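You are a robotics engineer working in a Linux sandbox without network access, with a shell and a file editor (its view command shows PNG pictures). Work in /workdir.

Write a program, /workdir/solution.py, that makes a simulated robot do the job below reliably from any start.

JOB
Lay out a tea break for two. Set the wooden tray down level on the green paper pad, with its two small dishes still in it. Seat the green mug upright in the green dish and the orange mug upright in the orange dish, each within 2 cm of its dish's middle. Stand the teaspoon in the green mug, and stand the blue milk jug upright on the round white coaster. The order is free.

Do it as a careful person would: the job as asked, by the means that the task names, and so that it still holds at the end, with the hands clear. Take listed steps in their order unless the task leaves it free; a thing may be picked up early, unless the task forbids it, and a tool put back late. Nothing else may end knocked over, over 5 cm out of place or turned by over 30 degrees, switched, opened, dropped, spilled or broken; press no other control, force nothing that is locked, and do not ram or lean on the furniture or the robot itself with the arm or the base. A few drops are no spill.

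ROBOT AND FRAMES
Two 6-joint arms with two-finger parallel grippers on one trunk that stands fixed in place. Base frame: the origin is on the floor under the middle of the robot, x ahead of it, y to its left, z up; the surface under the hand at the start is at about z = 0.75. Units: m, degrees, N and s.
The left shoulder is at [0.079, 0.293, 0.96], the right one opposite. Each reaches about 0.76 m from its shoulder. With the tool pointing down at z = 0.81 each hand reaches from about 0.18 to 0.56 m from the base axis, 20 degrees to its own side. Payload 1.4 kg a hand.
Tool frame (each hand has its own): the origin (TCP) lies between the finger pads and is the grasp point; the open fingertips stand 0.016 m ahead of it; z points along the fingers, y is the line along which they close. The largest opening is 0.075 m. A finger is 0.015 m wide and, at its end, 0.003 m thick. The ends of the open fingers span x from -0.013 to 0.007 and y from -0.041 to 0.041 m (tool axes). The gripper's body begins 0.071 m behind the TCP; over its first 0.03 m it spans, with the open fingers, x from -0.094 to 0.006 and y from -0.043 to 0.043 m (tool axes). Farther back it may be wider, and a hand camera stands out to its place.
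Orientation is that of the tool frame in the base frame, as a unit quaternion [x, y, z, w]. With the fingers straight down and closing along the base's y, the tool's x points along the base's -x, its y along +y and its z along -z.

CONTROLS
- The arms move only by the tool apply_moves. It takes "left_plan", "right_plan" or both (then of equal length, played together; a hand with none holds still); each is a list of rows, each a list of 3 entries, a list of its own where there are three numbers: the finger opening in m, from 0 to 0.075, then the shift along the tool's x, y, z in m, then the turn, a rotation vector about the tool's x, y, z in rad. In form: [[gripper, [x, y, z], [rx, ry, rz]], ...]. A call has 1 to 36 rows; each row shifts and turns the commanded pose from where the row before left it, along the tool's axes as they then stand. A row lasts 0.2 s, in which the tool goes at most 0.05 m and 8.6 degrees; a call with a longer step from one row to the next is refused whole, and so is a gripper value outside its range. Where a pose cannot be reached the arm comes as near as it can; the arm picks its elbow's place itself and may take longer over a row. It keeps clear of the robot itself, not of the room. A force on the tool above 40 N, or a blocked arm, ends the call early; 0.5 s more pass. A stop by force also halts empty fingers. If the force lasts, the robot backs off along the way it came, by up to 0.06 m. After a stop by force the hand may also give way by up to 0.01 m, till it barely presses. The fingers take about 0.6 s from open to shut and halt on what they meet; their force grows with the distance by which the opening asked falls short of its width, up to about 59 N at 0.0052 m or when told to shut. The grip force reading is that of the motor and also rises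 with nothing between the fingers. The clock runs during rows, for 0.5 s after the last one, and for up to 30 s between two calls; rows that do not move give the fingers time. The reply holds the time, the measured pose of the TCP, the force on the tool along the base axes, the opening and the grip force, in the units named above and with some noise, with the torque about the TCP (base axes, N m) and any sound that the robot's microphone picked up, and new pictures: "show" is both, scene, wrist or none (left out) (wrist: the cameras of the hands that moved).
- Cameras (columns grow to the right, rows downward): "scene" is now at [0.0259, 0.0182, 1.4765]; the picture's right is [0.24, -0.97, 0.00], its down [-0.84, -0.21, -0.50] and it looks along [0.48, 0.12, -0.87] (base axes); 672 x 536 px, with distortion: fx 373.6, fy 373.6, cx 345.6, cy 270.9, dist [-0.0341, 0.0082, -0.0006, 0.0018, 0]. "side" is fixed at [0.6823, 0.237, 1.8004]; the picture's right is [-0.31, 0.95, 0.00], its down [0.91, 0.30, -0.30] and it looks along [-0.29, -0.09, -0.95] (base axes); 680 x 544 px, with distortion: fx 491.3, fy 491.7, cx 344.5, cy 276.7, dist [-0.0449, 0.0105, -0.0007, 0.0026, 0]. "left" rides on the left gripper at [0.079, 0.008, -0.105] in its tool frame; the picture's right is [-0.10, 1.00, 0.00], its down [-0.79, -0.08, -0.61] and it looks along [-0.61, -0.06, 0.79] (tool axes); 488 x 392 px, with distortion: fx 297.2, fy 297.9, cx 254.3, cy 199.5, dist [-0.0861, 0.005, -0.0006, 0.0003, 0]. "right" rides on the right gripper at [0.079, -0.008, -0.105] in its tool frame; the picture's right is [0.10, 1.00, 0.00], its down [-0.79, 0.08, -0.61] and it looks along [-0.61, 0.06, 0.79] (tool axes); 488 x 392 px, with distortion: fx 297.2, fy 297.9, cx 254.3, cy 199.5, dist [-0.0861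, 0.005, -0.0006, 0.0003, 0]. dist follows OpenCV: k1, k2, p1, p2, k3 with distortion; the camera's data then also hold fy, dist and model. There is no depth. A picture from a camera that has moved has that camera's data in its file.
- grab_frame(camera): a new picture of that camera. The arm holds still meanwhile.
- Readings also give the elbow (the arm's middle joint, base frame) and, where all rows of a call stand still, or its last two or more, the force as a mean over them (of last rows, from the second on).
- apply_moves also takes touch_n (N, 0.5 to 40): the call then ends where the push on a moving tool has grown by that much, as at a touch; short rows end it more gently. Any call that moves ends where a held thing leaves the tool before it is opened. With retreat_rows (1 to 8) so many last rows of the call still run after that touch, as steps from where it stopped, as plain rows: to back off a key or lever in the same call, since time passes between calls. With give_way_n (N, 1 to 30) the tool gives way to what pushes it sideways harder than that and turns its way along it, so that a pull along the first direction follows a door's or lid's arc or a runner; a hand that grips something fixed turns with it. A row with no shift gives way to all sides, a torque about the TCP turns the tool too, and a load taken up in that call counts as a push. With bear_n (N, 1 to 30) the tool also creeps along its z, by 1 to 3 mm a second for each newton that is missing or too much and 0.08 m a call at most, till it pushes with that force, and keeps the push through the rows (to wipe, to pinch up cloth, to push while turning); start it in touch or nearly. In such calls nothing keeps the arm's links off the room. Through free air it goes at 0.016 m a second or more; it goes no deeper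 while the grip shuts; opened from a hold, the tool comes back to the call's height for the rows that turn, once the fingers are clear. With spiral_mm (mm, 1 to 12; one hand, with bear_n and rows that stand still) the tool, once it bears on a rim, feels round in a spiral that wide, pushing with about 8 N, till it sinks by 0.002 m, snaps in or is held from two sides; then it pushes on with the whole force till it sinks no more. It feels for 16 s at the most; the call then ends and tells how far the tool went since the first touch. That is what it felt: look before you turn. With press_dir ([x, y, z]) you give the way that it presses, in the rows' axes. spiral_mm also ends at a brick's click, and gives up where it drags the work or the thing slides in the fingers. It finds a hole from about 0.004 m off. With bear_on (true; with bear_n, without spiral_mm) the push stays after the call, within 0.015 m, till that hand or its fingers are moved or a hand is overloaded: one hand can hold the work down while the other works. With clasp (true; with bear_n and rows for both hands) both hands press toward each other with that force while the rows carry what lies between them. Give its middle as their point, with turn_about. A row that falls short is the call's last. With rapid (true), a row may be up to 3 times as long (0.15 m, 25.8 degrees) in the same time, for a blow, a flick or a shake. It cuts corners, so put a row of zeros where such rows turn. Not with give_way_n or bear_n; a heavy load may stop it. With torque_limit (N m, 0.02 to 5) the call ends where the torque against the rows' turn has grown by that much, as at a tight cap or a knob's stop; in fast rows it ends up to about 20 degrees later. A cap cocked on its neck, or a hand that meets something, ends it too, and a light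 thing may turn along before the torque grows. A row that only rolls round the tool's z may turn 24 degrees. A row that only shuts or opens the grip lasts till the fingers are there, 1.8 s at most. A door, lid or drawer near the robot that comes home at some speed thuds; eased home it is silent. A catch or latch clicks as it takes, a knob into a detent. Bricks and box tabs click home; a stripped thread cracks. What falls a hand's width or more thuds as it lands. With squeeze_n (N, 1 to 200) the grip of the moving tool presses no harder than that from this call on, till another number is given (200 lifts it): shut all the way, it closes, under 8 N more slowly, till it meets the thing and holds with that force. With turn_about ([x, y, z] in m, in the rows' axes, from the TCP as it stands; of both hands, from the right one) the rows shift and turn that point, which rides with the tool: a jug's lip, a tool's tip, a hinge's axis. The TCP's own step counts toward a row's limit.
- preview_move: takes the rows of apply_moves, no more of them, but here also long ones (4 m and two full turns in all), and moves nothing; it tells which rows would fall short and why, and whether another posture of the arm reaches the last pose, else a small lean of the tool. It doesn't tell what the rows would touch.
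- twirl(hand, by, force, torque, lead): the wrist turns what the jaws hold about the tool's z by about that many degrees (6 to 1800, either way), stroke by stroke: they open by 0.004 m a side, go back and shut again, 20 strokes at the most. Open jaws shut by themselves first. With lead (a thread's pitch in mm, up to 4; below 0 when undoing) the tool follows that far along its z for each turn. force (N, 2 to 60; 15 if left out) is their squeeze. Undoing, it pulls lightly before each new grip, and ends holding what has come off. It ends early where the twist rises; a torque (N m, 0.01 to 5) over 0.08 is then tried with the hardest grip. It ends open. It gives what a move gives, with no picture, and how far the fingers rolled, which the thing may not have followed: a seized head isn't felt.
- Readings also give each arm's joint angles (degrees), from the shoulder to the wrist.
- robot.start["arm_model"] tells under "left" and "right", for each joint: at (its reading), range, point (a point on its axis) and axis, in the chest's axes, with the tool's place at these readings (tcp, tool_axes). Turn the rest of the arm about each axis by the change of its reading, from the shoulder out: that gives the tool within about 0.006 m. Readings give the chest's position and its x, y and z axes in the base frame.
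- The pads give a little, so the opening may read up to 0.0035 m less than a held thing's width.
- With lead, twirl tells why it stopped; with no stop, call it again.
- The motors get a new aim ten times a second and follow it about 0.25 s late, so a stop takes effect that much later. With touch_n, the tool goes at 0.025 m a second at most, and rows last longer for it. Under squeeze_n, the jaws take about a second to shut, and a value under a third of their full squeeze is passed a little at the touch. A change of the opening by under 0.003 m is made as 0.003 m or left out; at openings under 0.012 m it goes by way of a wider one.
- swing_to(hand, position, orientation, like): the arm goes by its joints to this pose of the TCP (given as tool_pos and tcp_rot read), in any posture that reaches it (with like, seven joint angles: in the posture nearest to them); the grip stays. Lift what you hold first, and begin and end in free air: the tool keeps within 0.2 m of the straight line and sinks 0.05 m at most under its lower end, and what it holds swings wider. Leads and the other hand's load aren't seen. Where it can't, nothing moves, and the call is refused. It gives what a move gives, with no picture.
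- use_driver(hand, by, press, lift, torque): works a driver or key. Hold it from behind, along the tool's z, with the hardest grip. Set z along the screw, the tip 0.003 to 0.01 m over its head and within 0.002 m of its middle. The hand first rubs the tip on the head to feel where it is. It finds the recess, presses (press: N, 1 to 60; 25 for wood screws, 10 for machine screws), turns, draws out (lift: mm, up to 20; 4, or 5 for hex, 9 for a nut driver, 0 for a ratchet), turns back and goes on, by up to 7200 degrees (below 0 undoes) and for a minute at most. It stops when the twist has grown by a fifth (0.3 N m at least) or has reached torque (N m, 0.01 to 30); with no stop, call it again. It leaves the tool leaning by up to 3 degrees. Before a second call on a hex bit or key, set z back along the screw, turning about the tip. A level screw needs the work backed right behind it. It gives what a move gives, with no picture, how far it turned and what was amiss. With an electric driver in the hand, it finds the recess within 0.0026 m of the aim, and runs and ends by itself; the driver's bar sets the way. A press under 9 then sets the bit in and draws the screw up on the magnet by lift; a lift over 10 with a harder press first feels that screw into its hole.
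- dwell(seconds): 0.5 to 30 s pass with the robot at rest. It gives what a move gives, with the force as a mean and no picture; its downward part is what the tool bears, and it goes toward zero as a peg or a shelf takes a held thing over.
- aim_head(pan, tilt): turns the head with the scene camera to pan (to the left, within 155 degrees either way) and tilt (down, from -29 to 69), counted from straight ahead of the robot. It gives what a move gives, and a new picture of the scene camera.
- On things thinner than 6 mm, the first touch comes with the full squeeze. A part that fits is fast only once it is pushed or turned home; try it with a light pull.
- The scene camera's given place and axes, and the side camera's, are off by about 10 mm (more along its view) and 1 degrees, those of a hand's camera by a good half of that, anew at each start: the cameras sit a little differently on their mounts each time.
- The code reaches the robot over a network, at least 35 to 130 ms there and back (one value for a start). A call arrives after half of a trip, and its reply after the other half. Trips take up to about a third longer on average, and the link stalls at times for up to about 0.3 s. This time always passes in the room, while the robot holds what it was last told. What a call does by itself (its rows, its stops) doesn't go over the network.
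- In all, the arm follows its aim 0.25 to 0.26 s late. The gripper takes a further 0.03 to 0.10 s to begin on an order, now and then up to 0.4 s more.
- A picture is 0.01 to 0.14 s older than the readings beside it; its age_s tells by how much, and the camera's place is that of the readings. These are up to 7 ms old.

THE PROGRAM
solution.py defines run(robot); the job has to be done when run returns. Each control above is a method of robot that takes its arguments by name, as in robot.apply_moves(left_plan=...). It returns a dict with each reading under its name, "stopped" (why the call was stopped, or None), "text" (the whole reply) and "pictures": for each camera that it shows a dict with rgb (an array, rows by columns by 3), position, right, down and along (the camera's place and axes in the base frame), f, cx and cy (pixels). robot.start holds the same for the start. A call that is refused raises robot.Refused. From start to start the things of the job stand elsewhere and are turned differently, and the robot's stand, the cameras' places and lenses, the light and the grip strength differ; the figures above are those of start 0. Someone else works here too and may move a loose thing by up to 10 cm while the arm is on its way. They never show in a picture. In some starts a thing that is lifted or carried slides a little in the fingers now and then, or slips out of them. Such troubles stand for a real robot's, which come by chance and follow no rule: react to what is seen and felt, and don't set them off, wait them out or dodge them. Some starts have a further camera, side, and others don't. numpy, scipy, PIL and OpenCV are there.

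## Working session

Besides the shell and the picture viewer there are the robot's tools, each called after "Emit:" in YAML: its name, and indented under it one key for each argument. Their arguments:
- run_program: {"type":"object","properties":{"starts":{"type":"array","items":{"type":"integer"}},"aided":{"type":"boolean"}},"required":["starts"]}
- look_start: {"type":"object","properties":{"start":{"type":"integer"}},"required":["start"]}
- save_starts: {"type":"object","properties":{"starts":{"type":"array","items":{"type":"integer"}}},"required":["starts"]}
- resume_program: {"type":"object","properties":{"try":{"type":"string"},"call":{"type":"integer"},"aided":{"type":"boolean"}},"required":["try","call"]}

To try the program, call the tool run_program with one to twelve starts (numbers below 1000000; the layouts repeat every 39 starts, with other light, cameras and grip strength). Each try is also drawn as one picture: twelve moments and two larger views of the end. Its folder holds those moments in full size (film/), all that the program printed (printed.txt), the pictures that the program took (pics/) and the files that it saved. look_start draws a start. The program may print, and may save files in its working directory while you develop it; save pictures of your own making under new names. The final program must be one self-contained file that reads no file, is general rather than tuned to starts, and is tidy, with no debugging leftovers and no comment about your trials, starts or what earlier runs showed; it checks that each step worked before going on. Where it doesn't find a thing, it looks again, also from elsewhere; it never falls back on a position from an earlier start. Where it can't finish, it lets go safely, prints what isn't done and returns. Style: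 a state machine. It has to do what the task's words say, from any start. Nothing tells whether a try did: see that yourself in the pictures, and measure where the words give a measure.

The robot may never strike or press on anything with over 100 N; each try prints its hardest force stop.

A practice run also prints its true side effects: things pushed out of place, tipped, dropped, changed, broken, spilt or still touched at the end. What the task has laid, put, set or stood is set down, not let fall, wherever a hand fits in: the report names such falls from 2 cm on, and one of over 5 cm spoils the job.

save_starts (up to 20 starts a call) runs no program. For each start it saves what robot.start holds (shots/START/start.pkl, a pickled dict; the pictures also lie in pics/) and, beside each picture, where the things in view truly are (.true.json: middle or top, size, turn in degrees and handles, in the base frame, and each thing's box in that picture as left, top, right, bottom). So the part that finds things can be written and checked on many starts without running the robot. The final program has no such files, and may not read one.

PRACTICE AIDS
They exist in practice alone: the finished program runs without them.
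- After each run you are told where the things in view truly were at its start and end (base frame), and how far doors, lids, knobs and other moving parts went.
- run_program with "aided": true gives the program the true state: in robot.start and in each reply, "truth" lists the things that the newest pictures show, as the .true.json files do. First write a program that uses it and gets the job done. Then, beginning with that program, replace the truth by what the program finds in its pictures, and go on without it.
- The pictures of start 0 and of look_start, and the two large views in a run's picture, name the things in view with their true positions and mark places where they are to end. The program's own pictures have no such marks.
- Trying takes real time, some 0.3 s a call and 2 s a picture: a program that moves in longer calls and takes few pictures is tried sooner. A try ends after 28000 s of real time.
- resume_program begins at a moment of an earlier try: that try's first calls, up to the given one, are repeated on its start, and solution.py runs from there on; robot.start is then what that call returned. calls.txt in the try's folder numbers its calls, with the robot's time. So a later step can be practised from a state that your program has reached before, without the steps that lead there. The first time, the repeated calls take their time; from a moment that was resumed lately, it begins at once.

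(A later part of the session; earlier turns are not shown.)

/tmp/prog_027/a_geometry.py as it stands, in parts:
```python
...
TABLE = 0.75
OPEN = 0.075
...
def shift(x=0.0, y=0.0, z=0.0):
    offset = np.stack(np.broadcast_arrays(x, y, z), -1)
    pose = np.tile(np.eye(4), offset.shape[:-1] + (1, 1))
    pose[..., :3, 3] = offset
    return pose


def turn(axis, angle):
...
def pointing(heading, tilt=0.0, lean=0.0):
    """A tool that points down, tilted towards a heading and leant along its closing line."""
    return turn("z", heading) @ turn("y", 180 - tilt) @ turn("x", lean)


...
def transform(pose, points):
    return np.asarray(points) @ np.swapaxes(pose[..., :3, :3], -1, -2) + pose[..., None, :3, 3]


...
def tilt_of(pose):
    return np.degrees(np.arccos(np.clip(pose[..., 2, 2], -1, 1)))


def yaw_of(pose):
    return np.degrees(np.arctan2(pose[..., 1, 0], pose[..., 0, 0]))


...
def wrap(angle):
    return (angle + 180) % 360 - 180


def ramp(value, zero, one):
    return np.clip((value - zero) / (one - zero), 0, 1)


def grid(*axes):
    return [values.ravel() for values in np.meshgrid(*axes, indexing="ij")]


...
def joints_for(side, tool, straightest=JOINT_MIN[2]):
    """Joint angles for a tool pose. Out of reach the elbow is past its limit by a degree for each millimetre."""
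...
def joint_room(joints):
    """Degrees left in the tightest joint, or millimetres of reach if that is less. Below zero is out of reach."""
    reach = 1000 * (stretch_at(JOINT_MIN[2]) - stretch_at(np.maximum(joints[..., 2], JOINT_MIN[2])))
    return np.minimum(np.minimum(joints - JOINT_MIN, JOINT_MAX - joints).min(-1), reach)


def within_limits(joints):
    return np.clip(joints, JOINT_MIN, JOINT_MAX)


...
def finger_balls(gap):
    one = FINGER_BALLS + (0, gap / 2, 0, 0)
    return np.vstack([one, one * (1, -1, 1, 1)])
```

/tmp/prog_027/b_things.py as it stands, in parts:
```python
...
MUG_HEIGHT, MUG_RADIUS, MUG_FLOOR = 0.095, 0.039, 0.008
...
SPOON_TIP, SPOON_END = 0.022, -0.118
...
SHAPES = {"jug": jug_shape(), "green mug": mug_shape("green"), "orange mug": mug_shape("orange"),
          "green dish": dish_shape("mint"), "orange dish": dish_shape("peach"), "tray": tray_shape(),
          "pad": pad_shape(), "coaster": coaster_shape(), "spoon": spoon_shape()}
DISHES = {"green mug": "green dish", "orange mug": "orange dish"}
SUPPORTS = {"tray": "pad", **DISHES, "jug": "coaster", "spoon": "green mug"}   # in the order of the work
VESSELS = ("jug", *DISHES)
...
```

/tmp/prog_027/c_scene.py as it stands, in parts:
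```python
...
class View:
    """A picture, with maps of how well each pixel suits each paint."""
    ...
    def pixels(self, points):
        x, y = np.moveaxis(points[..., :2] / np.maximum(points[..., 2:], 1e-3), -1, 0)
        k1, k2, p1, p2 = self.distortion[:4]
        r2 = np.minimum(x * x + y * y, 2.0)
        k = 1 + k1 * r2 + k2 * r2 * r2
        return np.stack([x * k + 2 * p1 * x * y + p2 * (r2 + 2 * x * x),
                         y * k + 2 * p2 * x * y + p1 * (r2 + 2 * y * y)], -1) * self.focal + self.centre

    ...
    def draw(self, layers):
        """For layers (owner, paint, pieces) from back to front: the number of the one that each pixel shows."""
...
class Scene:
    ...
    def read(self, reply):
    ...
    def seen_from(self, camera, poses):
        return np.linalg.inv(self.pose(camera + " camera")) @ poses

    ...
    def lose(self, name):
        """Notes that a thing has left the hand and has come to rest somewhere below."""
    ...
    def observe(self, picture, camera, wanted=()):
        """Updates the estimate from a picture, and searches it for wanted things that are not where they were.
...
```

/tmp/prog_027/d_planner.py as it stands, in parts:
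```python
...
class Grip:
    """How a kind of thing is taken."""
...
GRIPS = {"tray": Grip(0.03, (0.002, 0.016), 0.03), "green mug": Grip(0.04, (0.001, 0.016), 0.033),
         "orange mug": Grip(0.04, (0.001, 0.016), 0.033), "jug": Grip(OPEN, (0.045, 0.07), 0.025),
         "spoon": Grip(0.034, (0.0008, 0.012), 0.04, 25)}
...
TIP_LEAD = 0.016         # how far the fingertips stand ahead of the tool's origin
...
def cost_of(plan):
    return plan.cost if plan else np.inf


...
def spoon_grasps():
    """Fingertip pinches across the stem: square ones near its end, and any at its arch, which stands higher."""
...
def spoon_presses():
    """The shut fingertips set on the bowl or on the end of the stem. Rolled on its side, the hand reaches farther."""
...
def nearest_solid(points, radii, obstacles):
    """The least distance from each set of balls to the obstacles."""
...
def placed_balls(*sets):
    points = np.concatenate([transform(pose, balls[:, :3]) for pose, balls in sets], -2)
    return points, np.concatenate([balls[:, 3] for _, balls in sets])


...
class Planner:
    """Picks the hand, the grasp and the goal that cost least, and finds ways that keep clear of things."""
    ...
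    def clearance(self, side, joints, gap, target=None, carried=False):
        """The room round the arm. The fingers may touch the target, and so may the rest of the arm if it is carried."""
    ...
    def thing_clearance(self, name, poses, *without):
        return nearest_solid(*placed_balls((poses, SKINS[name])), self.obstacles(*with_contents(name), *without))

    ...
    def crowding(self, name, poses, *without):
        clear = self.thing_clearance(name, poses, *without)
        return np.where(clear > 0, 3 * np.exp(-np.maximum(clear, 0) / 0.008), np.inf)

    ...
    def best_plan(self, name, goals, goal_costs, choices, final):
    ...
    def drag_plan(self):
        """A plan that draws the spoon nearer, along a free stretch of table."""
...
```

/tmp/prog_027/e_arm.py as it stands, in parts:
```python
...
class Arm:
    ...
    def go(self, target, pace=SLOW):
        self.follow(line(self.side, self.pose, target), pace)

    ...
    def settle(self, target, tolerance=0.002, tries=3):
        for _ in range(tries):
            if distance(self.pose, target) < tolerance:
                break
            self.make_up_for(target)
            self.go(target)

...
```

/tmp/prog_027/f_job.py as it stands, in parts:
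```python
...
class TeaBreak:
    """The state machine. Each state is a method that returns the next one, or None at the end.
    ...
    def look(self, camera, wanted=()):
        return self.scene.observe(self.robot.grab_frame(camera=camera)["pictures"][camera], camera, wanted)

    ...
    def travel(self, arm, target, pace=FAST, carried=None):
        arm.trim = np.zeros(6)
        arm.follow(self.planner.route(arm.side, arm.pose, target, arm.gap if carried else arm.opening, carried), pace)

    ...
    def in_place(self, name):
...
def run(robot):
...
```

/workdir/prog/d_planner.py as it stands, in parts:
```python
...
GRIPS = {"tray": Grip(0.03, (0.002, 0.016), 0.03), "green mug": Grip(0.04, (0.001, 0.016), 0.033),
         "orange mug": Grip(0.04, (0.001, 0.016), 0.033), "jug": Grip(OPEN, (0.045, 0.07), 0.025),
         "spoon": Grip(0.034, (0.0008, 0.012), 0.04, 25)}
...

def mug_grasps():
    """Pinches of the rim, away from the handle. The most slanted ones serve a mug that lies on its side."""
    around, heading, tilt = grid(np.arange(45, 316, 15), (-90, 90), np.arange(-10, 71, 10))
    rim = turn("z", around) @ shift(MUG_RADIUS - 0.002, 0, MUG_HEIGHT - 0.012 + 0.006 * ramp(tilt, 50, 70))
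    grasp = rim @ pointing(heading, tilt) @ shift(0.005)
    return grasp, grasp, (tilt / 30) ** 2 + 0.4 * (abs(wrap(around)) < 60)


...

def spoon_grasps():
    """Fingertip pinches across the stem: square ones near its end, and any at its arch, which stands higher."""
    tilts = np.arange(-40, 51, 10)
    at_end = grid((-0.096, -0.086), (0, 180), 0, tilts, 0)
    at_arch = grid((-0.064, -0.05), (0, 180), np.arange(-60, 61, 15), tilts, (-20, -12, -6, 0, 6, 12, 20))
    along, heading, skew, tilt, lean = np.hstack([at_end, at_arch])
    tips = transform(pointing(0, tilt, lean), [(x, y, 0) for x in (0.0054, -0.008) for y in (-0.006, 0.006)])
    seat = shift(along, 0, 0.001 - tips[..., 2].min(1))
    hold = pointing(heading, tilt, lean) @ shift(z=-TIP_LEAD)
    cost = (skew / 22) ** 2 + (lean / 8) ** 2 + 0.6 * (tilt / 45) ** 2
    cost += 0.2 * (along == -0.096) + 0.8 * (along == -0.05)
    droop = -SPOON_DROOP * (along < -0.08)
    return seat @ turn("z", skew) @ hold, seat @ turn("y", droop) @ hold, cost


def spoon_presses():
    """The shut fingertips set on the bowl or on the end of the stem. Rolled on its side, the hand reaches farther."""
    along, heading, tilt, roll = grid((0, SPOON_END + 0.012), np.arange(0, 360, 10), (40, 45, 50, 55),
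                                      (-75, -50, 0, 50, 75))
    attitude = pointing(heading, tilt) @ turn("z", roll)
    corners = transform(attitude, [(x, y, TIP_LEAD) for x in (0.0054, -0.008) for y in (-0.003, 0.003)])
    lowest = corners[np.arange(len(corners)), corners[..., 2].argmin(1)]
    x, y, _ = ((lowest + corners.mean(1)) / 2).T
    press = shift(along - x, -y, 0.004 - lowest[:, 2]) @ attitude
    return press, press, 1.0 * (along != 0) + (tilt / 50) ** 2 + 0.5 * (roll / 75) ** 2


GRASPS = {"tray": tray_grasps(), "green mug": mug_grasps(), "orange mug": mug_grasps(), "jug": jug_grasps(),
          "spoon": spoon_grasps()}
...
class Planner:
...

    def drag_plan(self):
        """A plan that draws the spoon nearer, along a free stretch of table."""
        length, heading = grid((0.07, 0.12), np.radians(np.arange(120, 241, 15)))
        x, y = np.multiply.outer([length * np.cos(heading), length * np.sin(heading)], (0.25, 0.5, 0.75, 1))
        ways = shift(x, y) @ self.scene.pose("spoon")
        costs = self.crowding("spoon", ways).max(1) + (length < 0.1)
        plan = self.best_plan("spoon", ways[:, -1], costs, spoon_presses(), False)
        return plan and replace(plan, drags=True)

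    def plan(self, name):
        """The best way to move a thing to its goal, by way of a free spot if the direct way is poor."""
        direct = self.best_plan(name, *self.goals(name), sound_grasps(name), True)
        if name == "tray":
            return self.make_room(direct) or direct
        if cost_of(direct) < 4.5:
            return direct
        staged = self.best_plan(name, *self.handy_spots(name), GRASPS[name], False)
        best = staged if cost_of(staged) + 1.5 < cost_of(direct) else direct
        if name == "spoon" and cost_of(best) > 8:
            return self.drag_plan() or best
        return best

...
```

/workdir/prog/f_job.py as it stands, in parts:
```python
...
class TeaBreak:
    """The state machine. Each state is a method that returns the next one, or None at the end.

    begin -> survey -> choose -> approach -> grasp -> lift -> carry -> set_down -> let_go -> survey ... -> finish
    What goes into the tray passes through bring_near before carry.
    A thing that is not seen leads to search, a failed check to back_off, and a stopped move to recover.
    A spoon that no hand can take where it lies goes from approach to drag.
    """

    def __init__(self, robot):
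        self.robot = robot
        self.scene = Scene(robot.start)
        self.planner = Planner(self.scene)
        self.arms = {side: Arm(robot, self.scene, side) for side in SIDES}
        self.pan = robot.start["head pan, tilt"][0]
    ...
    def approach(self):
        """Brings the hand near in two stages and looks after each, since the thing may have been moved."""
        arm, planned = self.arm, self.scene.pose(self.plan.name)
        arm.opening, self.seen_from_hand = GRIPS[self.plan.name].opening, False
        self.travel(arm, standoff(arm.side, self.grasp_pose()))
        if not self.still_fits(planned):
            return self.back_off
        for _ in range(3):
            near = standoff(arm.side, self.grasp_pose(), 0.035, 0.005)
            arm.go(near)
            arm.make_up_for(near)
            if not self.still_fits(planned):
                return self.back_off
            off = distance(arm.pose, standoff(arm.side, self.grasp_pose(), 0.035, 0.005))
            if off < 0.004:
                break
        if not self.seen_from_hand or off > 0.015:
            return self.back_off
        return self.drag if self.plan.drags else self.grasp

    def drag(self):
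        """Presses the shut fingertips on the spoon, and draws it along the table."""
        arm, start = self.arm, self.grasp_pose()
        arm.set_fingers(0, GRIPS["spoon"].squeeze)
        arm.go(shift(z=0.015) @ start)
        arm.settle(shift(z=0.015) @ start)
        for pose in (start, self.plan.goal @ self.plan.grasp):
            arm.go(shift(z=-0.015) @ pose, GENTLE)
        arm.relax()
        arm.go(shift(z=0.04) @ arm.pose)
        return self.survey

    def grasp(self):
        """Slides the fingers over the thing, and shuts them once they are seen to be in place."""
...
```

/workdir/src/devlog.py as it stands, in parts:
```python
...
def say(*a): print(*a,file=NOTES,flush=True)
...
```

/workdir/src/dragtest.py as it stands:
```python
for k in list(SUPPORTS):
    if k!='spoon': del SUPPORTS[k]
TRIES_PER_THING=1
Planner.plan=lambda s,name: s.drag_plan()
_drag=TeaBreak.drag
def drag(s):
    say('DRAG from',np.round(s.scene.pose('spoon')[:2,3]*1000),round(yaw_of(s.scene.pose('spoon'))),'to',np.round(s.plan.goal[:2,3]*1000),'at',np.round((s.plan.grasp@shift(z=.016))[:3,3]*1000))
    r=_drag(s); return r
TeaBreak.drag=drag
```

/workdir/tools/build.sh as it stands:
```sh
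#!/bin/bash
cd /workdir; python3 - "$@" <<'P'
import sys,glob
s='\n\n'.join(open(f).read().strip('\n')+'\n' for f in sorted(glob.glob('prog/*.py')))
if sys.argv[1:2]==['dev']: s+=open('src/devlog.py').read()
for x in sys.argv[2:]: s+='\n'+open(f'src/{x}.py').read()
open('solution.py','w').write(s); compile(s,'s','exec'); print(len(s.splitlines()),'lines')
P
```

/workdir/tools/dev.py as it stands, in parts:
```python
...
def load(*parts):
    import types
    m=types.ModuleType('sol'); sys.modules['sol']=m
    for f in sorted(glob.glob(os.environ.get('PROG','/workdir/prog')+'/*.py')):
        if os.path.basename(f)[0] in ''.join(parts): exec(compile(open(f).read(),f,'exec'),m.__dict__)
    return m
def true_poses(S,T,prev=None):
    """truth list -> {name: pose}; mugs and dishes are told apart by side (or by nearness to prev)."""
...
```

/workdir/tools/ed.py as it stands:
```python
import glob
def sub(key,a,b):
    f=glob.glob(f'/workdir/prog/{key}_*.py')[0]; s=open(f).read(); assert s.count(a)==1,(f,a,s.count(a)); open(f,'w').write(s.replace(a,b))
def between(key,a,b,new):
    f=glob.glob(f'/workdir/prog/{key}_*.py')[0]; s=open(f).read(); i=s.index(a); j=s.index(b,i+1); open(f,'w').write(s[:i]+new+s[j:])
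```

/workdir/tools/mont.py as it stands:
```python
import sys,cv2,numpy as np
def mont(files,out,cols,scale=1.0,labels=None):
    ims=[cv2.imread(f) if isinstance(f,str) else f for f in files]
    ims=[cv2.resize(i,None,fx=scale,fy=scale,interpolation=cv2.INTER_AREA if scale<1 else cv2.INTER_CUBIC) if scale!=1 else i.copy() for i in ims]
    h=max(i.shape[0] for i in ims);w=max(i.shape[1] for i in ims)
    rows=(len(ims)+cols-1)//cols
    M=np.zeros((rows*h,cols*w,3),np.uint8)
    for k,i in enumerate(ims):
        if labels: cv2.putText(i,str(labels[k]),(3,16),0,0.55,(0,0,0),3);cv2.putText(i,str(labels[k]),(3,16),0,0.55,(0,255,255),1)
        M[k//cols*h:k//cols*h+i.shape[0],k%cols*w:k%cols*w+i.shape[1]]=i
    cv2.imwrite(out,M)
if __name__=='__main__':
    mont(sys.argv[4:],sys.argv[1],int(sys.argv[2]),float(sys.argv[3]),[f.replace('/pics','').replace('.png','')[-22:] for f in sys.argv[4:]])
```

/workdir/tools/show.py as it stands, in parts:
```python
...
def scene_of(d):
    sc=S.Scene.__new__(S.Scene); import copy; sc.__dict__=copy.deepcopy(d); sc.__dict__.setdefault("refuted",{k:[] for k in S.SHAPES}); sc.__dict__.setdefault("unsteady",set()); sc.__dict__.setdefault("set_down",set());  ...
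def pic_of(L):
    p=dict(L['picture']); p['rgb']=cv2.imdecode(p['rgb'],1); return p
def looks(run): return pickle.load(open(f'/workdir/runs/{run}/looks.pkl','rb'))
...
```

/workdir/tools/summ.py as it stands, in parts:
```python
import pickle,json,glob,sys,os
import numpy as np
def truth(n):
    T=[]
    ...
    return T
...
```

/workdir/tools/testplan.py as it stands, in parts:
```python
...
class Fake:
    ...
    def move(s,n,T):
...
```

```bash
cd /workdir && python3 - <<'EOF'
import sys; sys.path.insert(0,'tools')
from ed import *
between('d','def mug_grasps():','def spoon_grasps():','''def rim_pinches(radius, height, places):
    """Pinches of a vessel's rim. The most slanted ones serve a vessel that lies on its side."""
    around, heading, tilt = grid(places, (-90, 90), np.arange(-10, 71, 10))
    rim = turn("z", around) @ shift(radius, 0, height - 0.012 + 0.006 * ramp(tilt, 50, 70))
    grasp = rim @ pointing(heading, tilt) @ shift(0.005)
    return grasp, grasp, (tilt / 30) ** 2 + 0.4 * (abs(wrap(around)) < 60)


def mug_grasps():
    """Pinches of the rim, away from the handle."""
    return rim_pinches(MUG_RADIUS - 0.002, MUG_HEIGHT, np.arange(45, 316, 15))


def jug_grasps():
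    """Grasps across the neck and, as a second choice, pinches of the rim; all between spout and handle."""
    off, end, tilt = grid(np.arange(-50, 51, 10), (0, 180), np.arange(20, 81, 5))
    neck = shift(z=0.085 + 0.008 * ramp(tilt, 60, 80)) @ pointing(end + off, tilt) @ shift(0.003, 0, 0.002)
    rim, _, rim_cost = rim_pinches(0.028, 0.1, np.r_[45:136:15, 225:316:15])
    grasp = np.concatenate([neck, rim])
    return grasp, grasp, np.r_[1.2 * (off / 50) ** 4 + ((tilt - 55) / 35) ** 2, np.maximum(rim_cost, 4)]


''')
between('d','def spoon_presses():','GRASPS = {','''def presses(name, pose):
    """The shut fingertips set on the spoon's bowl or end, or into the handle of a vessel that lies on its side."""
    spots = transform(pose, [(0.057, 0, 0.06)] if name in VESSELS else [(0, 0, 0.004), (SPOON_END + 0.012, 0, 0.004)])
    spot, heading, tilt, roll = grid(range(len(spots)), np.arange(0, 360, 10), (40, 45, 50, 55), (-75, -50, 0, 50, 75))
    attitude = pointing(heading, tilt) @ turn("z", roll)   # rolled on its side, the hand reaches farther
    corners = transform(attitude, [(x, y, TIP_LEAD) for x in (0.0054, -0.008) for y in (-0.003, 0.003)])
    lowest = corners[np.arange(len(corners)), corners[..., 2].argmin(1)]
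    touch = np.c_[(lowest + corners.mean(1))[:, :2] / 2, lowest[:, 2]]
    press = np.linalg.inv(pose) @ shift(*(spots[spot] - touch).T) @ attitude
    cost = spot + (tilt / 50) ** 2 + 0.5 * (roll / 75) ** 2
    if name in VESSELS:
        body = [(np.eye(4), SHAPES[name].solids[:-1])]
        cost += 8 * ramp(nearest_solid(*placed_balls((press, finger_balls(0))), body), 0.002, -0.008)
    return press, press, cost


''')
between('d','    def drag_plan(self):','    def plan(self, name):','''    def drag_plan(self, name):
        """A plan that draws a lying thing nearer, along a free stretch of table. A vessel swings round as it comes."""
        length, heading = grid((0.07, 0.12), np.radians(np.arange(120, 241, 15)))
        x, y = np.multiply.outer([length * np.cos(heading), length * np.sin(heading)], (0.25, 0.5, 0.75, 1))
        pose = self.scene.pose(name)
        ways = shift(x, y) @ pose
        costs = np.minimum(self.crowding(name, ways), 4 + self.crowding(name, ways, "coaster")).mean(1) + (length < 0.1)
        plan = self.best_plan(name, ways[:, -1], costs, presses(name, pose), False)
        return plan and replace(plan, drags=True)

''')
sub('d','''        if name == "spoon" and cost_of(best) > 8:
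            return self.drag_plan() or best''','''        if cost_of(best) > 8 and (name == "spoon" or tilt_of(self.scene.pose(name)) > 70):
            return self.drag_plan(name) or best''')
sub('d','Grip(OPEN, (0.045, 0.07), 0.025)','Grip(OPEN, (0.001, 0.07), 0.025)')
sub('f','A spoon that no hand can take where it lies goes','A thing that no hand can take where it lies goes')
sub('f','''        arm.opening, self.seen_from_hand = GRIPS[self.plan.name].opening, False
''','''        arm.opening, self.seen_from_hand = 0.012 if self.plan.drags else GRIPS[self.plan.name].opening, False
''')
sub('f','"""Presses the shut fingertips on the spoon, and draws it along the table."""','"""Presses the shut fingertips on the thing, and draws it along the table."""')
sub('f','''        arm.go(shift(z=0.04) @ arm.pose)
        return self.survey''','''        arm.go(shift(z=0.04) @ arm.pose)
        if self.plan.name in VESSELS:
            self.scene.move(self.plan.name, self.plan.goal)
        return self.survey''')
EOF
sed -i 's/s.drag_plan()/s.drag_plan(name)/' src/dragtest.py
cat > src/topple.py <<'EOF'
for k in list(SUPPORTS):
    if k not in VICTIMS: del SUPPORTS[k]
TRIES_PER_THING=6
RNG=np.random.default_rng(); DONE=set(); _choose=TeaBreak.choose
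def choose(s):
    for name in VICTIMS:
        if name in DONE or name not in VESSELS or name in s.scene.missing or (name in DISHES and not s.in_place('tray')): continue
        DONE.add(name); P=s.scene.pose(name)
        for k in range(200):
            h=RNG.uniform(-SPREAD,SPREAD); side='left' if P[1,3]>0 else 'right'
            if abs(wrap(h+180-yaw_of(P)))<40: continue
            at=lambda d: shift(*P[:2,3],TABLE+.088)@turn('z',h)@shift(d)@pointing(0,45)@shift(z=-.016)
            ends=np.array([at(-.065),at(.025)]); J=joints_for(side,ends)
            land=shift(*P[:2,3],TABLE)@turn('z',h)@shift(.09)
            if joint_room(J).min()>-5 and s.planner.thing_clearance(name,land[None],'coaster')[0]>0.02 and s.planner.clearance(side,within_limits(J),0,name).min()>.01: break
        else: say('NO TOPPLE',name); continue
        arm=s.arms[side]; arm.opening=0.; s.travel(arm,ends[0]); arm.settle(ends[0]); arm.go(ends[1]); arm.go(shift(z=.06)@ends[0]); say('TOPPLED',name,round(h))
        s.scene.lose(name); return s.survey
    return _choose(s)
TeaBreak.choose=choose
EOF
echo "VICTIMS=('jug',); SPREAD=110" > src/vjug.py
echo "VICTIMS=('tray','green mug','orange mug'); SPREAD=110" > src/vmug.py
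cat > tools/testlying2.py <<'EOF'
from dev import *
S=load('abd')
exec(open('tools/testplan.py').read().split("def ang")[0].split("S=load('abd')")[1])
rng=np.random.default_rng(int(sys.argv[1])); res=[]
for n in range(int(sys.argv[1]),39,2):
    sc=Fake(true_poses(S,truth(n))); P=S.Planner(sc)
    p=P.plan('tray')
    if p.name!='tray': continue
    sc.move('tray',p.goal)
    for name in S.DISHES: sc.W[name]=sc.W[S.DISHES[name]]@S.shift(z=.0175)@S.turn('z',90)
    A=sc.W['jug'].copy(); D=sc.W['coaster']; q=P.plan('jug'); print(n,'upright %.1f'%q.cost,'rim' if np.hypot(*q.grasp[:2,3])>.02 else '',q.final)
    for k in range(2):
        for _ in range(50):
            t=rng.uniform(); h=rng.uniform(0,360); out=[]
            T=S.shift(*(D[:2,3]*t+A[:2,3]*(1-t)),.776)@S.turn('z',h)@S.turn('y',85)@S.turn('z',rng.choice([65,-65]))
            sc.W['jug']=T
            if S.Planner(sc).thing_clearance('jug',T[None],'coaster')[0]>0.005: break
        q=S.Planner(sc).plan('jug'); res.append(bool(q))
        if not q or q.drags: print('   ',np.round(T[:2,3],2),round(h),q and '%.1f'%q.cost,flush=True)
print(len(res),sum(res))
EOF
(OMP_NUM_THREADS=1 timeout 550 python3 tools/testlying2.py 0 > /tmp/l0.txt 2>&1 &) ; OMP_NUM_THREADS=1 timeout 550 python3 tools/testlying2.py 1 > /tmp/l1.txt 2>&1; sleep 8; paste /tmp/l0.txt /tmp/l1.txt
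```

```text
0 upright 0.2  True	1 upright 0.8  True
2 upright 0.8  True	    [0.65 0.39] 342 8.9
    [0.63 0.3 ] 337 4.2	3 upright 6.8  True
4 upright 0.5  True	    [0.72 0.34] 298 None
    [0.67 0.17] 1 5.7	    [0.75 0.32] 10 None
6 upright 0.6  True	7 upright 1.1  True
8 upright 0.2  True	9 upright 1.5  True
    [0.49 0.51] 45 4.1	    [ 0.7  -0.24] 48 4.4
10 upright 0.2  True	11 upright 0.3  True
    [0.65 0.31] 359 4.4	    [0.66 0.46] 346 19.3
12 upright 0.2  True	13 upright 0.2  True
18 upright 0.3  True	    [0.55 0.32] 349 4.1
20 upright 0.3  True	15 upright 0.2  True
22 upright 0.2  True	    [0.62 0.24] 42 4.1
24 upright 0.3  True	17 upright 0.4  True
26 upright 1.5  True	    [0.7  0.39] 14 None
    [0.68 0.22] 19 16.6	    [0.63 0.35] 22 5.3
28 upright 0.3  True	19 upright 0.4  True
    [0.63 0.4 ] 71 12.6	    [0.67 0.35] 307 15.9
30 upright 0.7  True	    [0.63 0.3 ] 302 4.1
    [ 0.7  -0.23] 72 None	21 upright 0.3  True
    [ 0.66 -0.1 ] 38 None	23 upright 0.3  True
32 upright 0.3  True	25 upright 0.5  True
    [0.56 0.25] 334 4.4	    [0.54 0.25] 308 4.1
34 upright 1.0  True	27 upright 0.5  True
36 upright 0.5  True	    [0.68 0.36] 3 4.7
38 upright 0.2  True	    [0.72 0.29] 301 6.1
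36 34	29 upright 0.2  True
	    [0.59 0.26] 347 5.4
	31 upright 0.2  True
	33 upright 1.8  True
	    [0.57 0.09] 242 11.1
	    [0.69 0.01] 319 10.7
	35 upright 0.8  True
	    [0.61 0.21] 299 4.1
	37 upright 7.0  True
	    [0.58 0.19] 297 4.8
	    [0.66 0.2 ] 114 4.1
	36 33
```

```bash
cd /workdir && python3 - <<'EOF'
import sys; sys.path.insert(0,'tools')
from ed import *
sub('f','''        if self.plan.name in VESSELS:
            self.scene.move(self.plan.name, self.plan.goal)
''','''        self.scene.move(self.plan.name, self.plan.goal)
        self.scene.missing.add(self.plan.name)
''')
EOF
tools/build.sh dev vjug topple; cat tools/nt.sh tools/bo.sh
```

```text
2063 lines
#!/bin/bash
# nt.sh RUN [pattern-to-start] [states]
awk -v p="${2:-begin}" '$0~p{on=1} on' /workdir/runs/$1/notes.txt | awk '/^  L/{printf "%s", $0; next} /^(survey|carry|set_down)/{printf " |%s",substr($1,1,3); next} {printf "\n%s",$0}' | sed 's/  */ /g; s/\[ /[/g; s/ t0\/0//g; s/ y0//g' | sed -n "2,$((${3:-20}+1))p" | cut -c1-${4:-420}; echo
#!/bin/bash
# the looks before each back_off / recover / search / staged move
for r in "$@"; do echo "== $r"; awk '/^  L/{n++; l=$0; next} /^(back_off|recover|search)|STOPPED|REFUSED/{print prev " >>" l " >> " $0; l=""} /^[a-z]/{prev=$1}' /workdir/runs/$r/notes.txt | sed 's/  */ /g; s/\[ /[/g; s/ t0\/0//g; s/ y0//g' | cut -c1-${W:-230} | head -${N:-14}; done
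```

Emit:
run_program:
  starts: [0,4,10,13,20,25]
  aided: true

```text
start 0: the program ran to its end; ended at 104 s after 45 calls; force stops 0; side effects: none; picture: runs/028_start0/film.png
truly, at the start (base frame, m): finished work tray middle [0.65, 0.05, 0.765], turned -90.0 degrees; paper pad middle [0.423, 0.06, 0.753], turned -90.0 degrees; mug middle [0.429, 0.388, 0.797], turned -90.0 degrees; clay trinket dish middle [0.635, 0.094, 0.764], turned -90.0 degrees; mug middle [0.356, -0.135, 0.797], turned -90.0 degrees; clay trinket dish middle [0.665, 0.006, 0.764], turned -90.0 degrees; teaspoon middle [0.53, -0.13, 0.757], turned -45.0 degrees; milk jug middle [0.587, 0.527, 0.8], turned 33.0 degrees; coaster blank middle [0.725, 0.304, 0.752], turned 23.0 degrees
truly, at the end (base frame, m): finished work tray middle [0.65, 0.05, 0.765], turned -90.0 degrees; paper pad middle [0.423, 0.06, 0.753], turned -90.0 degrees; mug middle [0.429, 0.388, 0.797], turned -90.0 degrees; clay trinket dish middle [0.635, 0.094, 0.764], turned -90.0 degrees; mug middle [0.356, -0.135, 0.797], turned -90.0 degrees; clay trinket dish middle [0.665, 0.006, 0.764], turned -90.0 degrees; teaspoon middle [0.53, -0.13, 0.757], turned -45.0 degrees; milk jug middle [0.738, 0.312, 0.805], turned 30.0 degrees; coaster blank middle [0.725, 0.304, 0.752], turned 23.0 degrees
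tries {'jug': 2} stops 0 t 103.9

start 4: the program ran to its end; ended at 84 s after 35 calls; force stops 0; side effects: none; picture: runs/028_start4/film.png
truly, at the start (base frame, m): finished work tray middle [0.6, -0.166, 0.765], turned -90.0 degrees; paper pad middle [0.351, -0.187, 0.753], turned 3.0 degrees; mug middle [0.426, 0.071, 0.797], turned -90.0 degrees; clay trinket dish middle [0.585, -0.122, 0.764], turned -90.0 degrees; mug middle [0.316, -0.523, 0.797], turned -90.0 degrees; clay trinket dish middle [0.615, -0.21, 0.764], turned -90.0 degrees; teaspoon middle [0.554, -0.324, 0.757], turned 4.0 degrees; milk jug middle [0.436, 0.26, 0.8], turned -118.0 degrees; coaster blank middle [0.715, 0.141, 0.752], turned -18.0 degrees
truly, at the end (base frame, m): finished work tray middle [0.6, -0.166, 0.765], turned -90.0 degrees; paper pad middle [0.351, -0.187, 0.753], turned 3.0 degrees; mug middle [0.426, 0.071, 0.797], turned -90.0 degrees; clay trinket dish middle [0.585, -0.122, 0.764], turned -90.0 degrees; mug middle [0.316, -0.523, 0.797], turned -90.0 degrees; clay trinket dish middle [0.615, -0.21, 0.764], turned -90.0 degrees; teaspoon middle [0.554, -0.324, 0.757], turned 4.0 degrees; milk jug middle [0.689, 0.14, 0.805], turned -171.0 degrees; coaster blank middle [0.715, 0.141, 0.752], turned -18.0 degrees
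tries {'jug': 1} stops 0 t 83.8

start 10: the program ran to its end; ended at 84 s after 34 calls; force stops 0; side effects: none; picture: runs/028_start10/film.png
truly, at the start (base frame, m): finished work tray middle [0.72, -0.05, 0.765], turned -90.0 degrees; paper pad middle [0.399, -0.057, 0.753], turned 22.0 degrees; mug middle [0.495, 0.339, 0.797], turned -90.0 degrees; clay trinket dish middle [0.705, -0.006, 0.764], turned -90.0 degrees; mug middle [0.438, -0.331, 0.797], turned -90.0 degrees; clay trinket dish middle [0.735, -0.094, 0.764], turned -90.0 degrees; teaspoon middle [0.642, -0.398, 0.757], turned -48.0 degrees; milk jug middle [0.668, 0.386, 0.8], turned 57.0 degrees; coaster blank middle [0.626, 0.201, 0.752], turned 70.0 degrees
truly, at the end (base frame, m): finished work tray middle [0.72, -0.05, 0.765], turned -90.0 degrees; paper pad middle [0.399, -0.057, 0.753], turned 22.0 degrees; mug middle [0.495, 0.339, 0.797], turned -90.0 degrees; clay trinket dish middle [0.705, -0.006, 0.764], turned -90.0 degrees; mug middle [0.438, -0.331, 0.797], turned -90.0 degrees; clay trinket dish middle [0.735, -0.094, 0.764], turned -90.0 degrees; teaspoon middle [0.642, -0.398, 0.757], turned -48.0 degrees; milk jug middle [0.637, 0.206, 0.805], turned 6.0 degrees; coaster blank middle [0.626, 0.201, 0.752], turned 70.0 degrees
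tries {'jug': 1} stops 0 t 83.8

start 13: the program ran to its end; ended at 239 s after 92 calls; force stops 0; side effects: milk jug tipped; picture: runs/028_start13/film.png
truly, at the start (base frame, m): finished work tray middle [0.65, 0.06, 0.765], turned -90.0 degrees; paper pad middle [0.433, 0.023, 0.753], turned -1.0 degrees; mug middle [0.394, 0.429, 0.797], turned -90.0 degrees; clay trinket dish middle [0.635, 0.104, 0.764], turned -90.0 degrees; mug middle [0.36, -0.261, 0.797], turned -90.0 degrees; clay trinket dish middle [0.665, 0.016, 0.764], turned -90.0 degrees; teaspoon middle [0.671, -0.221, 0.757], turned 142.0 degrees; milk jug middle [0.551, 0.296, 0.8], turned 0.0 degrees; coaster blank middle [0.649, 0.445, 0.752], turned -163.0 degrees
truly, at the end (base frame, m): finished work tray middle [0.65, 0.06, 0.765], turned -90.0 degrees; paper pad middle [0.451, 0.042, 0.753], turned -4.0 degrees; mug middle [0.394, 0.429, 0.797], turned -90.0 degrees; clay trinket dish middle [0.635, 0.104, 0.764], turned -90.0 degrees; mug middle [0.36, -0.261, 0.797], turned -90.0 degrees; clay trinket dish middle [0.665, 0.016, 0.764], turned -90.0 degrees; teaspoon middle [0.671, -0.221, 0.757], turned 142.0 degrees; milk jug middle [0.768, 0.522, 0.779], turned -58.0 degrees; coaster blank middle [0.649, 0.445, 0.752], turned -163.0 degrees
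Not done: the jug is not in its place at the coaster (it did not come to rest there).
tries {'jug': 6} stops 0 t 239.3

start 20: the program ran to its end; ended at 206 s after 72 calls; force stops 0; side effects: milk jug tipped; picture: runs/028_start20/film.png
truly, at the start (base frame, m): finished work tray middle [0.55, -0.103, 0.765], turned -90.0 degrees; paper pad middle [0.3, -0.144, 0.753], turned -10.0 degrees; mug middle [0.427, 0.084, 0.797], turned -90.0 degrees; clay trinket dish middle [0.535, -0.059, 0.764], turned -90.0 degrees; mug middle [0.241, -0.425, 0.797], turned -90.0 degrees; clay trinket dish middle [0.565, -0.147, 0.764], turned -90.0 degrees; teaspoon middle [0.413, -0.44, 0.757], turned -115.0 degrees; milk jug middle [0.346, 0.307, 0.8], turned 71.0 degrees; coaster blank middle [0.698, 0.182, 0.752], turned 36.0 degrees
truly, at the end (base frame, m): finished work tray middle [0.55, -0.103, 0.765], turned -90.0 degrees; paper pad middle [0.3, -0.144, 0.753], turned -10.0 degrees; mug middle [0.427, 0.084, 0.797], turned -90.0 degrees; clay trinket dish middle [0.535, -0.059, 0.764], turned -90.0 degrees; mug middle [0.241, -0.425, 0.797], turned -90.0 degrees; clay trinket dish middle [0.565, -0.147, 0.764], turned -90.0 degrees; teaspoon middle [0.413, -0.44, 0.757], turned -115.0 degrees; milk jug middle [0.361, 0.422, 0.78], turned 127.0 degrees; coaster blank middle [0.698, 0.182, 0.752], turned 36.0 degrees
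Not done: the jug is not in its place at the coaster (it did not come to rest there).
tries {'jug': 6} stops 0 t 205.5

start 25: the program ran to its end; ended at 163 s after 53 calls; force stops 0; side effects: milk jug tipped; picture: runs/028_start25/film.png
truly, at the start (base frame, m): finished work tray middle [0.55, -0.062, 0.765], turned -90.0 degrees; paper pad middle [0.323, -0.052, 0.753], turned -90.0 degrees; mug middle [0.312, 0.151, 0.797], turned -90.0 degrees; clay trinket dish middle [0.535, -0.018, 0.764], turned -90.0 degrees; mug middle [0.347, -0.274, 0.797], turned -90.0 degrees; clay trinket dish middle [0.565, -0.106, 0.764], turned -90.0 degrees; teaspoon middle [0.522, -0.208, 0.757], turned 9.0 degrees; milk jug middle [0.523, 0.276, 0.8], turned 93.0 degrees; coaster blank middle [0.732, 0.158, 0.752], turned -127.0 degrees
truly, at the end (base frame, m): finished work tray middle [0.55, -0.062, 0.765], turned -90.0 degrees; paper pad middle [0.323, -0.052, 0.753], turned -90.0 degrees; mug middle [0.312, 0.151, 0.797], turned -90.0 degrees; clay trinket dish middle [0.535, -0.018, 0.764], turned -90.0 degrees; mug middle [0.347, -0.274, 0.797], turned -90.0 degrees; clay trinket dish middle [0.565, -0.106, 0.764], turned -90.0 degrees; teaspoon middle [0.522, -0.208, 0.757], turned 9.0 degrees; milk jug middle [0.583, 0.333, 0.779], turned 141.0 degrees; coaster blank middle [0.732, 0.158, 0.752], turned -127.0 degrees; bead spoon middle [0.51, 0.748, 0.757], turned 2.0 degrees
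Not done: the jug is not in its place at the coaster (it did not come to rest there).
tries {'jug': 6} stops 0 t 162.9
```

```bash
cd /workdir && for s in 0 4 10 13 20 25; do echo == $s; tools/nt.sh 028_start$s begin 24 330; done
```

```text
== 0
begin c0 t0 L0sc MISSING ['coaster', 'green mug', 'jug'] |sur L1sc MISSING []
TOPPLED jug -42 |sur L2sc ju(1 3 -5 y174 t4/0) 
approach c9 t36 jug l [250 519 1021] gap0.0 cost0.3 tilt46 L3le ju(3 1 0 y170 t2/0) L4le ju(7 4 1 y-58 t1/0) 
back_off c13 t48 jug l [534 510 859] gap74.5 off[-32 25 -3 99 1 86] |sur L5sc ju(5 3 -1) 
approach c18 t59 jug l [251 518 1019] gap74.5 cost0.4 tilt54 L6le ju(6 2 0 y-1 t1/0) L7le ju(7 3 1 y-1 t2/0) 
grasp c22 t67 jug l [533 511 857] gap74.5 off[-5 0 -37 0 0 0] L8le ju(7 3 1 y-1 t1/0) L9le ju(7 4 1 y-1 t1/0) 
lift c27 t74 jug l [564 515 833] gap60.6 off[0 0 0 0 0 0] L10le ju(8 4 3 y-2 t1/0) co(4 0 0) |car L11sc ju(9 6 2 y-1) co(3 -1 0) L12le ju(8 6 2 y-1 t1/0) co?(3 -1 0) L13le ju(10 6 4 y-1 t0/1) co?(3 0 0) |set L14le ju(6 2 0 t1/1) co?(3 1 0) L15le ju(7 5 1 t1/1) co?(4 3 0) 
let_go c39 t91 jug l [714 302 837] gap60.6 off[2 1 0] L16le ju(2 1 -1 y-1) |sur L17sc ju(1 0 -1 y-1) 
finish c45 t103 

== 4
begin c0 t0 L0sc gm(111 593 0) MISSING ['orange mug', 'spoon'] |sur L1sc MISSING []
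TOPPLED jug -5 |sur L2sc 
approach c10 t37 jug l [249 520 1018] gap0.0 cost0.4 tilt49 L3le ju(6 0 0 y-1 t1/0) L4le ju(7 0 0 y-1) 
grasp c14 t49 jug l [451 244 859] gap75.0 off[-2 1 -40 0 0 0] L5le ju(8 0 0 y-2) 
lift c17 t55 jug l [476 263 833] gap61.1 off[0 0 0 0 0 0] L6le ju(9 0 0 y-2 t2/0) co?(3 0 0) |car L7sc ju(6 -1 4 y-1 t1/3) co(3 0 0) L8le ju(6 -1 5 y-2 t1/3) co?(3 0 0) L9le ju(7 -3 5 y-3 t0/4) co?(3 0 0) |set L10le ju(6 -2 3 y-3 t1/4) co?(2 -2 0) L11le ju(6 -3 4 y-3 t1/4) co?(3 -3 0) 
let_go c29 t71 jug l [696 127 838] gap61.0 off[1 0 0] L12le ju(2 -3 -1 y-1 t1/0) |sur L13sc ju(3 -3 -1 y-1 t1/0) 
finish c35 t83 

== 10
begin c0 t0 L0sc MISSING ['green mug', 'jug', 'orange mug', 'spoon'] |sur L1sc MISSING []
TOPPLED jug 57 |sur L2sc 
approach c11 t38 jug l [249 518 1017] gap0.0 cost0.3 tilt53 L3le ju(8 3 -1 y-2 t2/0) L4le ju(9 3 -1 y-2 t2/0) 
grasp c15 t50 jug l [639 437 855] gap75.1 off[-3 1 -39 0 0 0] L5le ju(11 2 -2 y-1 t2/0) 
lift c18 t56 jug l [655 463 832] gap61.1 off[0 0 0 0 0 0] L6le ju(10 2 1 y-2 t4/1) co?(5 0 0) |car L7sc ju?(17 2 -3 y-6 t1/3) co(5 0 0) L8le ju(14 -4 2 y-7 t2/3) co?(6 1 0) L9le ju(12 -2 0 y-7 t0/1) co?(5 0 0) |set L10le ju(13 -1 -1 y-6) co?(6 -1 0) 
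let_go c28 t71 jug l [627 192 836] gap60.3 off[0 -1 -2] L11le ju(8 -3 -2 y-6) |sur L12sc ju(7 -1 -2 y-3) 
finish c34 t83 

== 13
begin c0 t0 L0sc MISSING ['coaster', 'green mug', 'jug'] |sur L1sc MISSING []
TOPPLED jug 52 |sur L2sc ju(-39 -38 71 y3 t92/96) 
approach c9 t38 jug* l [250 519 1018] gap0.0 cost2.9 tilt40 L3le ju(-39 -36 72 t94/96) L4le ju(-39 -36 73 t95/96) 
drag c13 t55 jug* l [606 303 812] gap12.0 |sur L5sc ju(-46 20 78 y2 t89/76) 
approach c21 t79 jug* l [249 519 1018] gap0.2 cost4.5 tilt40 L6le ju(-47 21 78 y1 t88/76) L7le ju(-46 20 78 y1 t88/76) 
drag c25 t96 jug* l [514 242 812] gap12.2 |sur L8sc ju(-25 40 76 y-2 t72/76) 
approach c33 t119 jug l [249 518 1019] gap0.0 cost1.4 tilt73 L9le ju(-20 44 70 y-1 t76/76) L10le ju(-19 44 69 t76/76) L11le ju(-19 44 69 t76/76) L12le ju(-19 44 69 t76/76) 
grasp c41 t137 jug l [472 207 811] gap74.7 off[-3 9 -38 0 0 0] L13le ju(-30 31 65 y115 t75/76) pa?(-18 -16 0 y3) 
back_off c43 t140 jug l [497 227 811] gap74.5 off[-20 -8 6 66 3 42] |sur L14sc ju(-26 41 66 y-56 t75/76) 
approach c48 t153 jug l [251 517 1022] gap75.0 cost1.5 tilt19 L15le ju(-31 41 69 y2 t71/76) 
back_off c50 t161 jug l [506 229 895] gap75.0 off[-58 76 1 91 1 58] |sur L16sc ju(-31 40 69 y2 t72/76) 
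approach c55 t173 jug l [250 517 1019] gap75.0 cost2.7 tilt8 L17le ju(-32 39 73 y1 t75/76) L18le ju(-32 39 74 y1 t76/76) L19le ju(-32 40 73 y1 t76/76) L20le ju(-32 39 74 y1 t76/76) 
grasp c63 t185 jug l [510 252 843] gap75.0 off[4 -6 -40 0 0 0] L21le ju(-32 39 73 y1 t76/76) 
lift c66 t191 jug l [512 249 802] gap61.2 off[0 0 0 0 0 0] L22le ju(-31 39 73 t74/74) co?(1 0 0) |car L23sc ju?(-13 -18 11 y6 t0/13) co?(1 0 0) L24le ju(-13 -18 11 y6 t0/13) co?(1 0 0) L25le ju(-13 -18 11 y7 t0/13) co?(1 0 0) |set L26le ju(-11 -15 15 y7 t2/14) co?(1 0 0) L27le ju(-13 -15 17 y6 t1/12) co?(1 0 0) 
let_go c79 t212 jug l [654 445 847] gap62.5 off[12 3 10] L28le ju?(-97 -91 38 y52 t0/96) |sur L29sc ju(-10 -11 33 y-38 t0/96) 
approach c85 t223 jug l [251 517 1019] gap74.5 cost3.1 tilt70 L30le ju?(-10 -11 33 y-38 t0/96) MISSING ['jug']
back_off c87 t228 jug l [686 483 893] gap74.5 off[-30 -1 -86 0 0 0] |sur L31sc ju(-9 -11 33 y-39 t0/96) MISSING []
finish c92 t239 

== 20
begin c0 t0 L0sc om(-7 0 0 y20) gd(-29 84 0) MISSING ['orange dish', 'spoon'] |sur L1sc MISSING []
TOPPLED jug 45 |sur L2sc ju(-34 -31 61 y-3 t91/96) 
approach c9 t43 jug l [250 518 1018] gap0.0 cost6.3 tilt64 L3le ju(-31 -30 60 y-1 t94/96) L4le ju(-38 -23 62 y2 t94/96) L5le ju(-37 -22 62 y6 t94/96) 
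grasp c15 t62 jug l [493 362 822] gap74.9 off[-15 2 -36 -1 -4 4] L6le ju(-27 -11 61 y6 t94/96) L7le ju?(-24 -8 61 y5 t94/95) MISSING ['jug']
back_off c19 t67 jug l [481 326 807] gap75.0 off[2 1 1 0 0 -1] |sur L8sc ju(-39 -20 57 y-1 t91/96) MISSING []
approach c24 t81 jug* l [251 520 1019] gap74.9 cost1.8 tilt40 L9le ju(-37 -20 59 t92/96) L10le ju(-37 -20 60 t93/96) 
drag c28 t98 jug* l [391 372 820] gap11.8 |sur L11sc ju(0 0 30 y38 t15/76) 
approach c36 t121 jug l [249 518 1017] gap0.0 cost0.5 tilt43 L12le ju(4 -1 13 y85 t21/76) 
back_off c38 t130 jug l [351 434 901] gap74.9 off[-22 31 -112 32 -3 33] |sur L13sc ju(0 3 19 y45 t26/76) 
approach c43 t142 jug l [250 519 1017] gap74.9 cost1.1 tilt26 L14le ju(1 -8 31 y91 t27/76) 
back_off c45 t146 jug l [371 417 897] gap74.9 off[-21 31 -82 27 0 33] |sur L15sc ju(-7 -6 32 y47 t29/76) 
approach c50 t157 jug l [249 518 1018] gap74.9 cost1.6 tilt46 L16le ju(-10 -8 34 y49 t29/76) L17le ju(-5 -11 29 y47 t30/76) L18le ju(-1 -15 30 y45 t32/76) L19le ju(2 -18 32 y44 t34/76) 
grasp c58 t172 jug l [381 440 831] gap74.9 off[-8 -6 -35 -4 5 -1] L20le ju(-1 -17 25 y23 t25/76) 
back_off c60 t175 jug l [398 415 813] gap74.9 off[1 14 -5 -12 -3 -24] |sur L21sc ju(6 -23 34 y24 t25/76) 
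approach c65 t188 jug l [250 517 1018] gap74.9 cost1.4 tilt36 L22le ju(5 -22 30 y135 t32/76) 
back_off c67 t193 jug l [434 369 900] gap74.9 off[-53 104 -16 97 -6 59] |sur L23sc ju(0 -8 28 y-109 t26/76) 
finish c72 t205 

== 25
begin c0 t0 L0sc MISSING [] |sur L1sc 
TOPPLED jug 63 |sur L2sc ju(-9 -11 30 y10 t14/96) 
approach c11 t41 jug l [250 519 1019] gap0.0 cost0.5 tilt65 L3le ju(59 -76 60 y46 t90/96) 
back_off c13 t51 jug l [509 355 896] gap74.9 off[-6 -164 -67 -36 32 60] |sur L4sc ju(-11 -12 33 y6 t13/96) 
approach c18 t64 jug l [249 520 1018] gap74.9 cost1.2 tilt67 L5le ju(4 -3 2 y116 t10/96) 
back_off c20 t74 jug l [522 382 884] gap74.9 off[-70 76 -63 90 -9 64] |sur L6sc ju(13 -5 6 y9 t19/96) 
approach c25 t86 jug l [250 519 1019] gap74.9 cost2.0 tilt60 L7le ju?(21 -1 -3 y127 t26/96) 
back_off c27 t92 jug l [527 349 865] gap74.9 off[-66 83 -32 98 -10 69] |sur L8sc ju(18 -5 -2 y10 t23/96) 
approach c32 t103 jug l [249 519 1019] gap74.9 cost3.5 tilt58 L9le ju(20 -9 -4 y120 t25/96) 
back_off c34 t107 jug l [539 356 858] gap74.9 off[-67 62 -32 91 -2 67] |sur L10sc ju(18 -6 -2 y9 t22/96) 
approach c39 t118 jug l [249 519 1017] gap74.9 cost4.4 tilt59 L11le ju(22 -5 -2 y116 t21/96) 
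back_off c41 t123 jug l [537 342 857] gap74.9 off[-67 60 -22 93 4 57] |sur L12sc ju(18 -5 -1 y8 t21/96) 
approach c46 t134 jug* l [250 520 1018] gap74.9 cost3.0 tilt50 L13le ju(-25 -41 76 t96/96) 
back_off c48 t144 jug* l [569 398 872] gap74.9 off[2 -115 2 -74 25 34] |sur L14sc ju(-25 -40 76 t96/96) 
finish c53 t162 
```

```bash
cd /workdir && cat > tools/zoom.py <<'EOF'
from show import *
# zoom.py name RUN look... : crops round a thing
name=sys.argv[1]; ims=[];lab=[]; redo='-r' in sys.argv
for a in sys.argv[2:]:
    if a[0]=='-': continue
    if '_' in a: LK=looks(a); run=a; continue
    L=LK[int(a)]; p=pic_of(L); sc=scene_of(L['before' if redo else 'after']); cam=L['camera']
    if redo: sc.observe(p,cam,L['wanted'])
    P=(sc.seen_from(cam,sc.pose(name))@S.shift(z=.05))[:3,3]; V=S.View(p); c=V.pixels(P); k=260/(V.focal[0]*.2/P[2])
    im=cv2.getRectSubPix(draw(S,sc,p,cam,k),(260,260),tuple(c*k)); ims.append(im); lab.append('%s:%s%s t%d'%(run.split('start')[1],a,cam[0],S.tilt_of(sc.pose(name))))
mont(ims,'out/m1.png',min(7,len(ims)),1,lab)
EOF
OMP_NUM_THREADS=1 python3 tools/zoom.py jug 028_start13 2 5 8 12 13 14 21 22 23 24 27 28 29 30 028_start20 2 5 6 7 11 12 16 028_start25 2 3 4 5 7 13 14; python3 - <<'EOF'
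import sys; sys.path.insert(0,'tools')
from show import *
LK=looks('028_start13')
for i in (2,8): print([t for t in LK[i]['truth'] if 'jug' in t['name']])
EOF
```

```text
[{'name': 'milk jug', 'centre': [0.601, 0.357, 0.779], 'size': [0.115, 0.075, 0.1], 'yaw': -50.0, 'tilt': 96, 'foot_top_z': [0.717, 0.841], 'handles': [[0.642, 0.328, 0.757]]}]
[{'name': 'milk jug', 'centre': [0.475, 0.26, 0.78], 'size': [0.115, 0.075, 0.1], 'yaw': -152.0, 'tilt': 76, 'foot_top_z': [0.708, 0.852], 'handles': [[0.439, 0.225, 0.757]]}]
```

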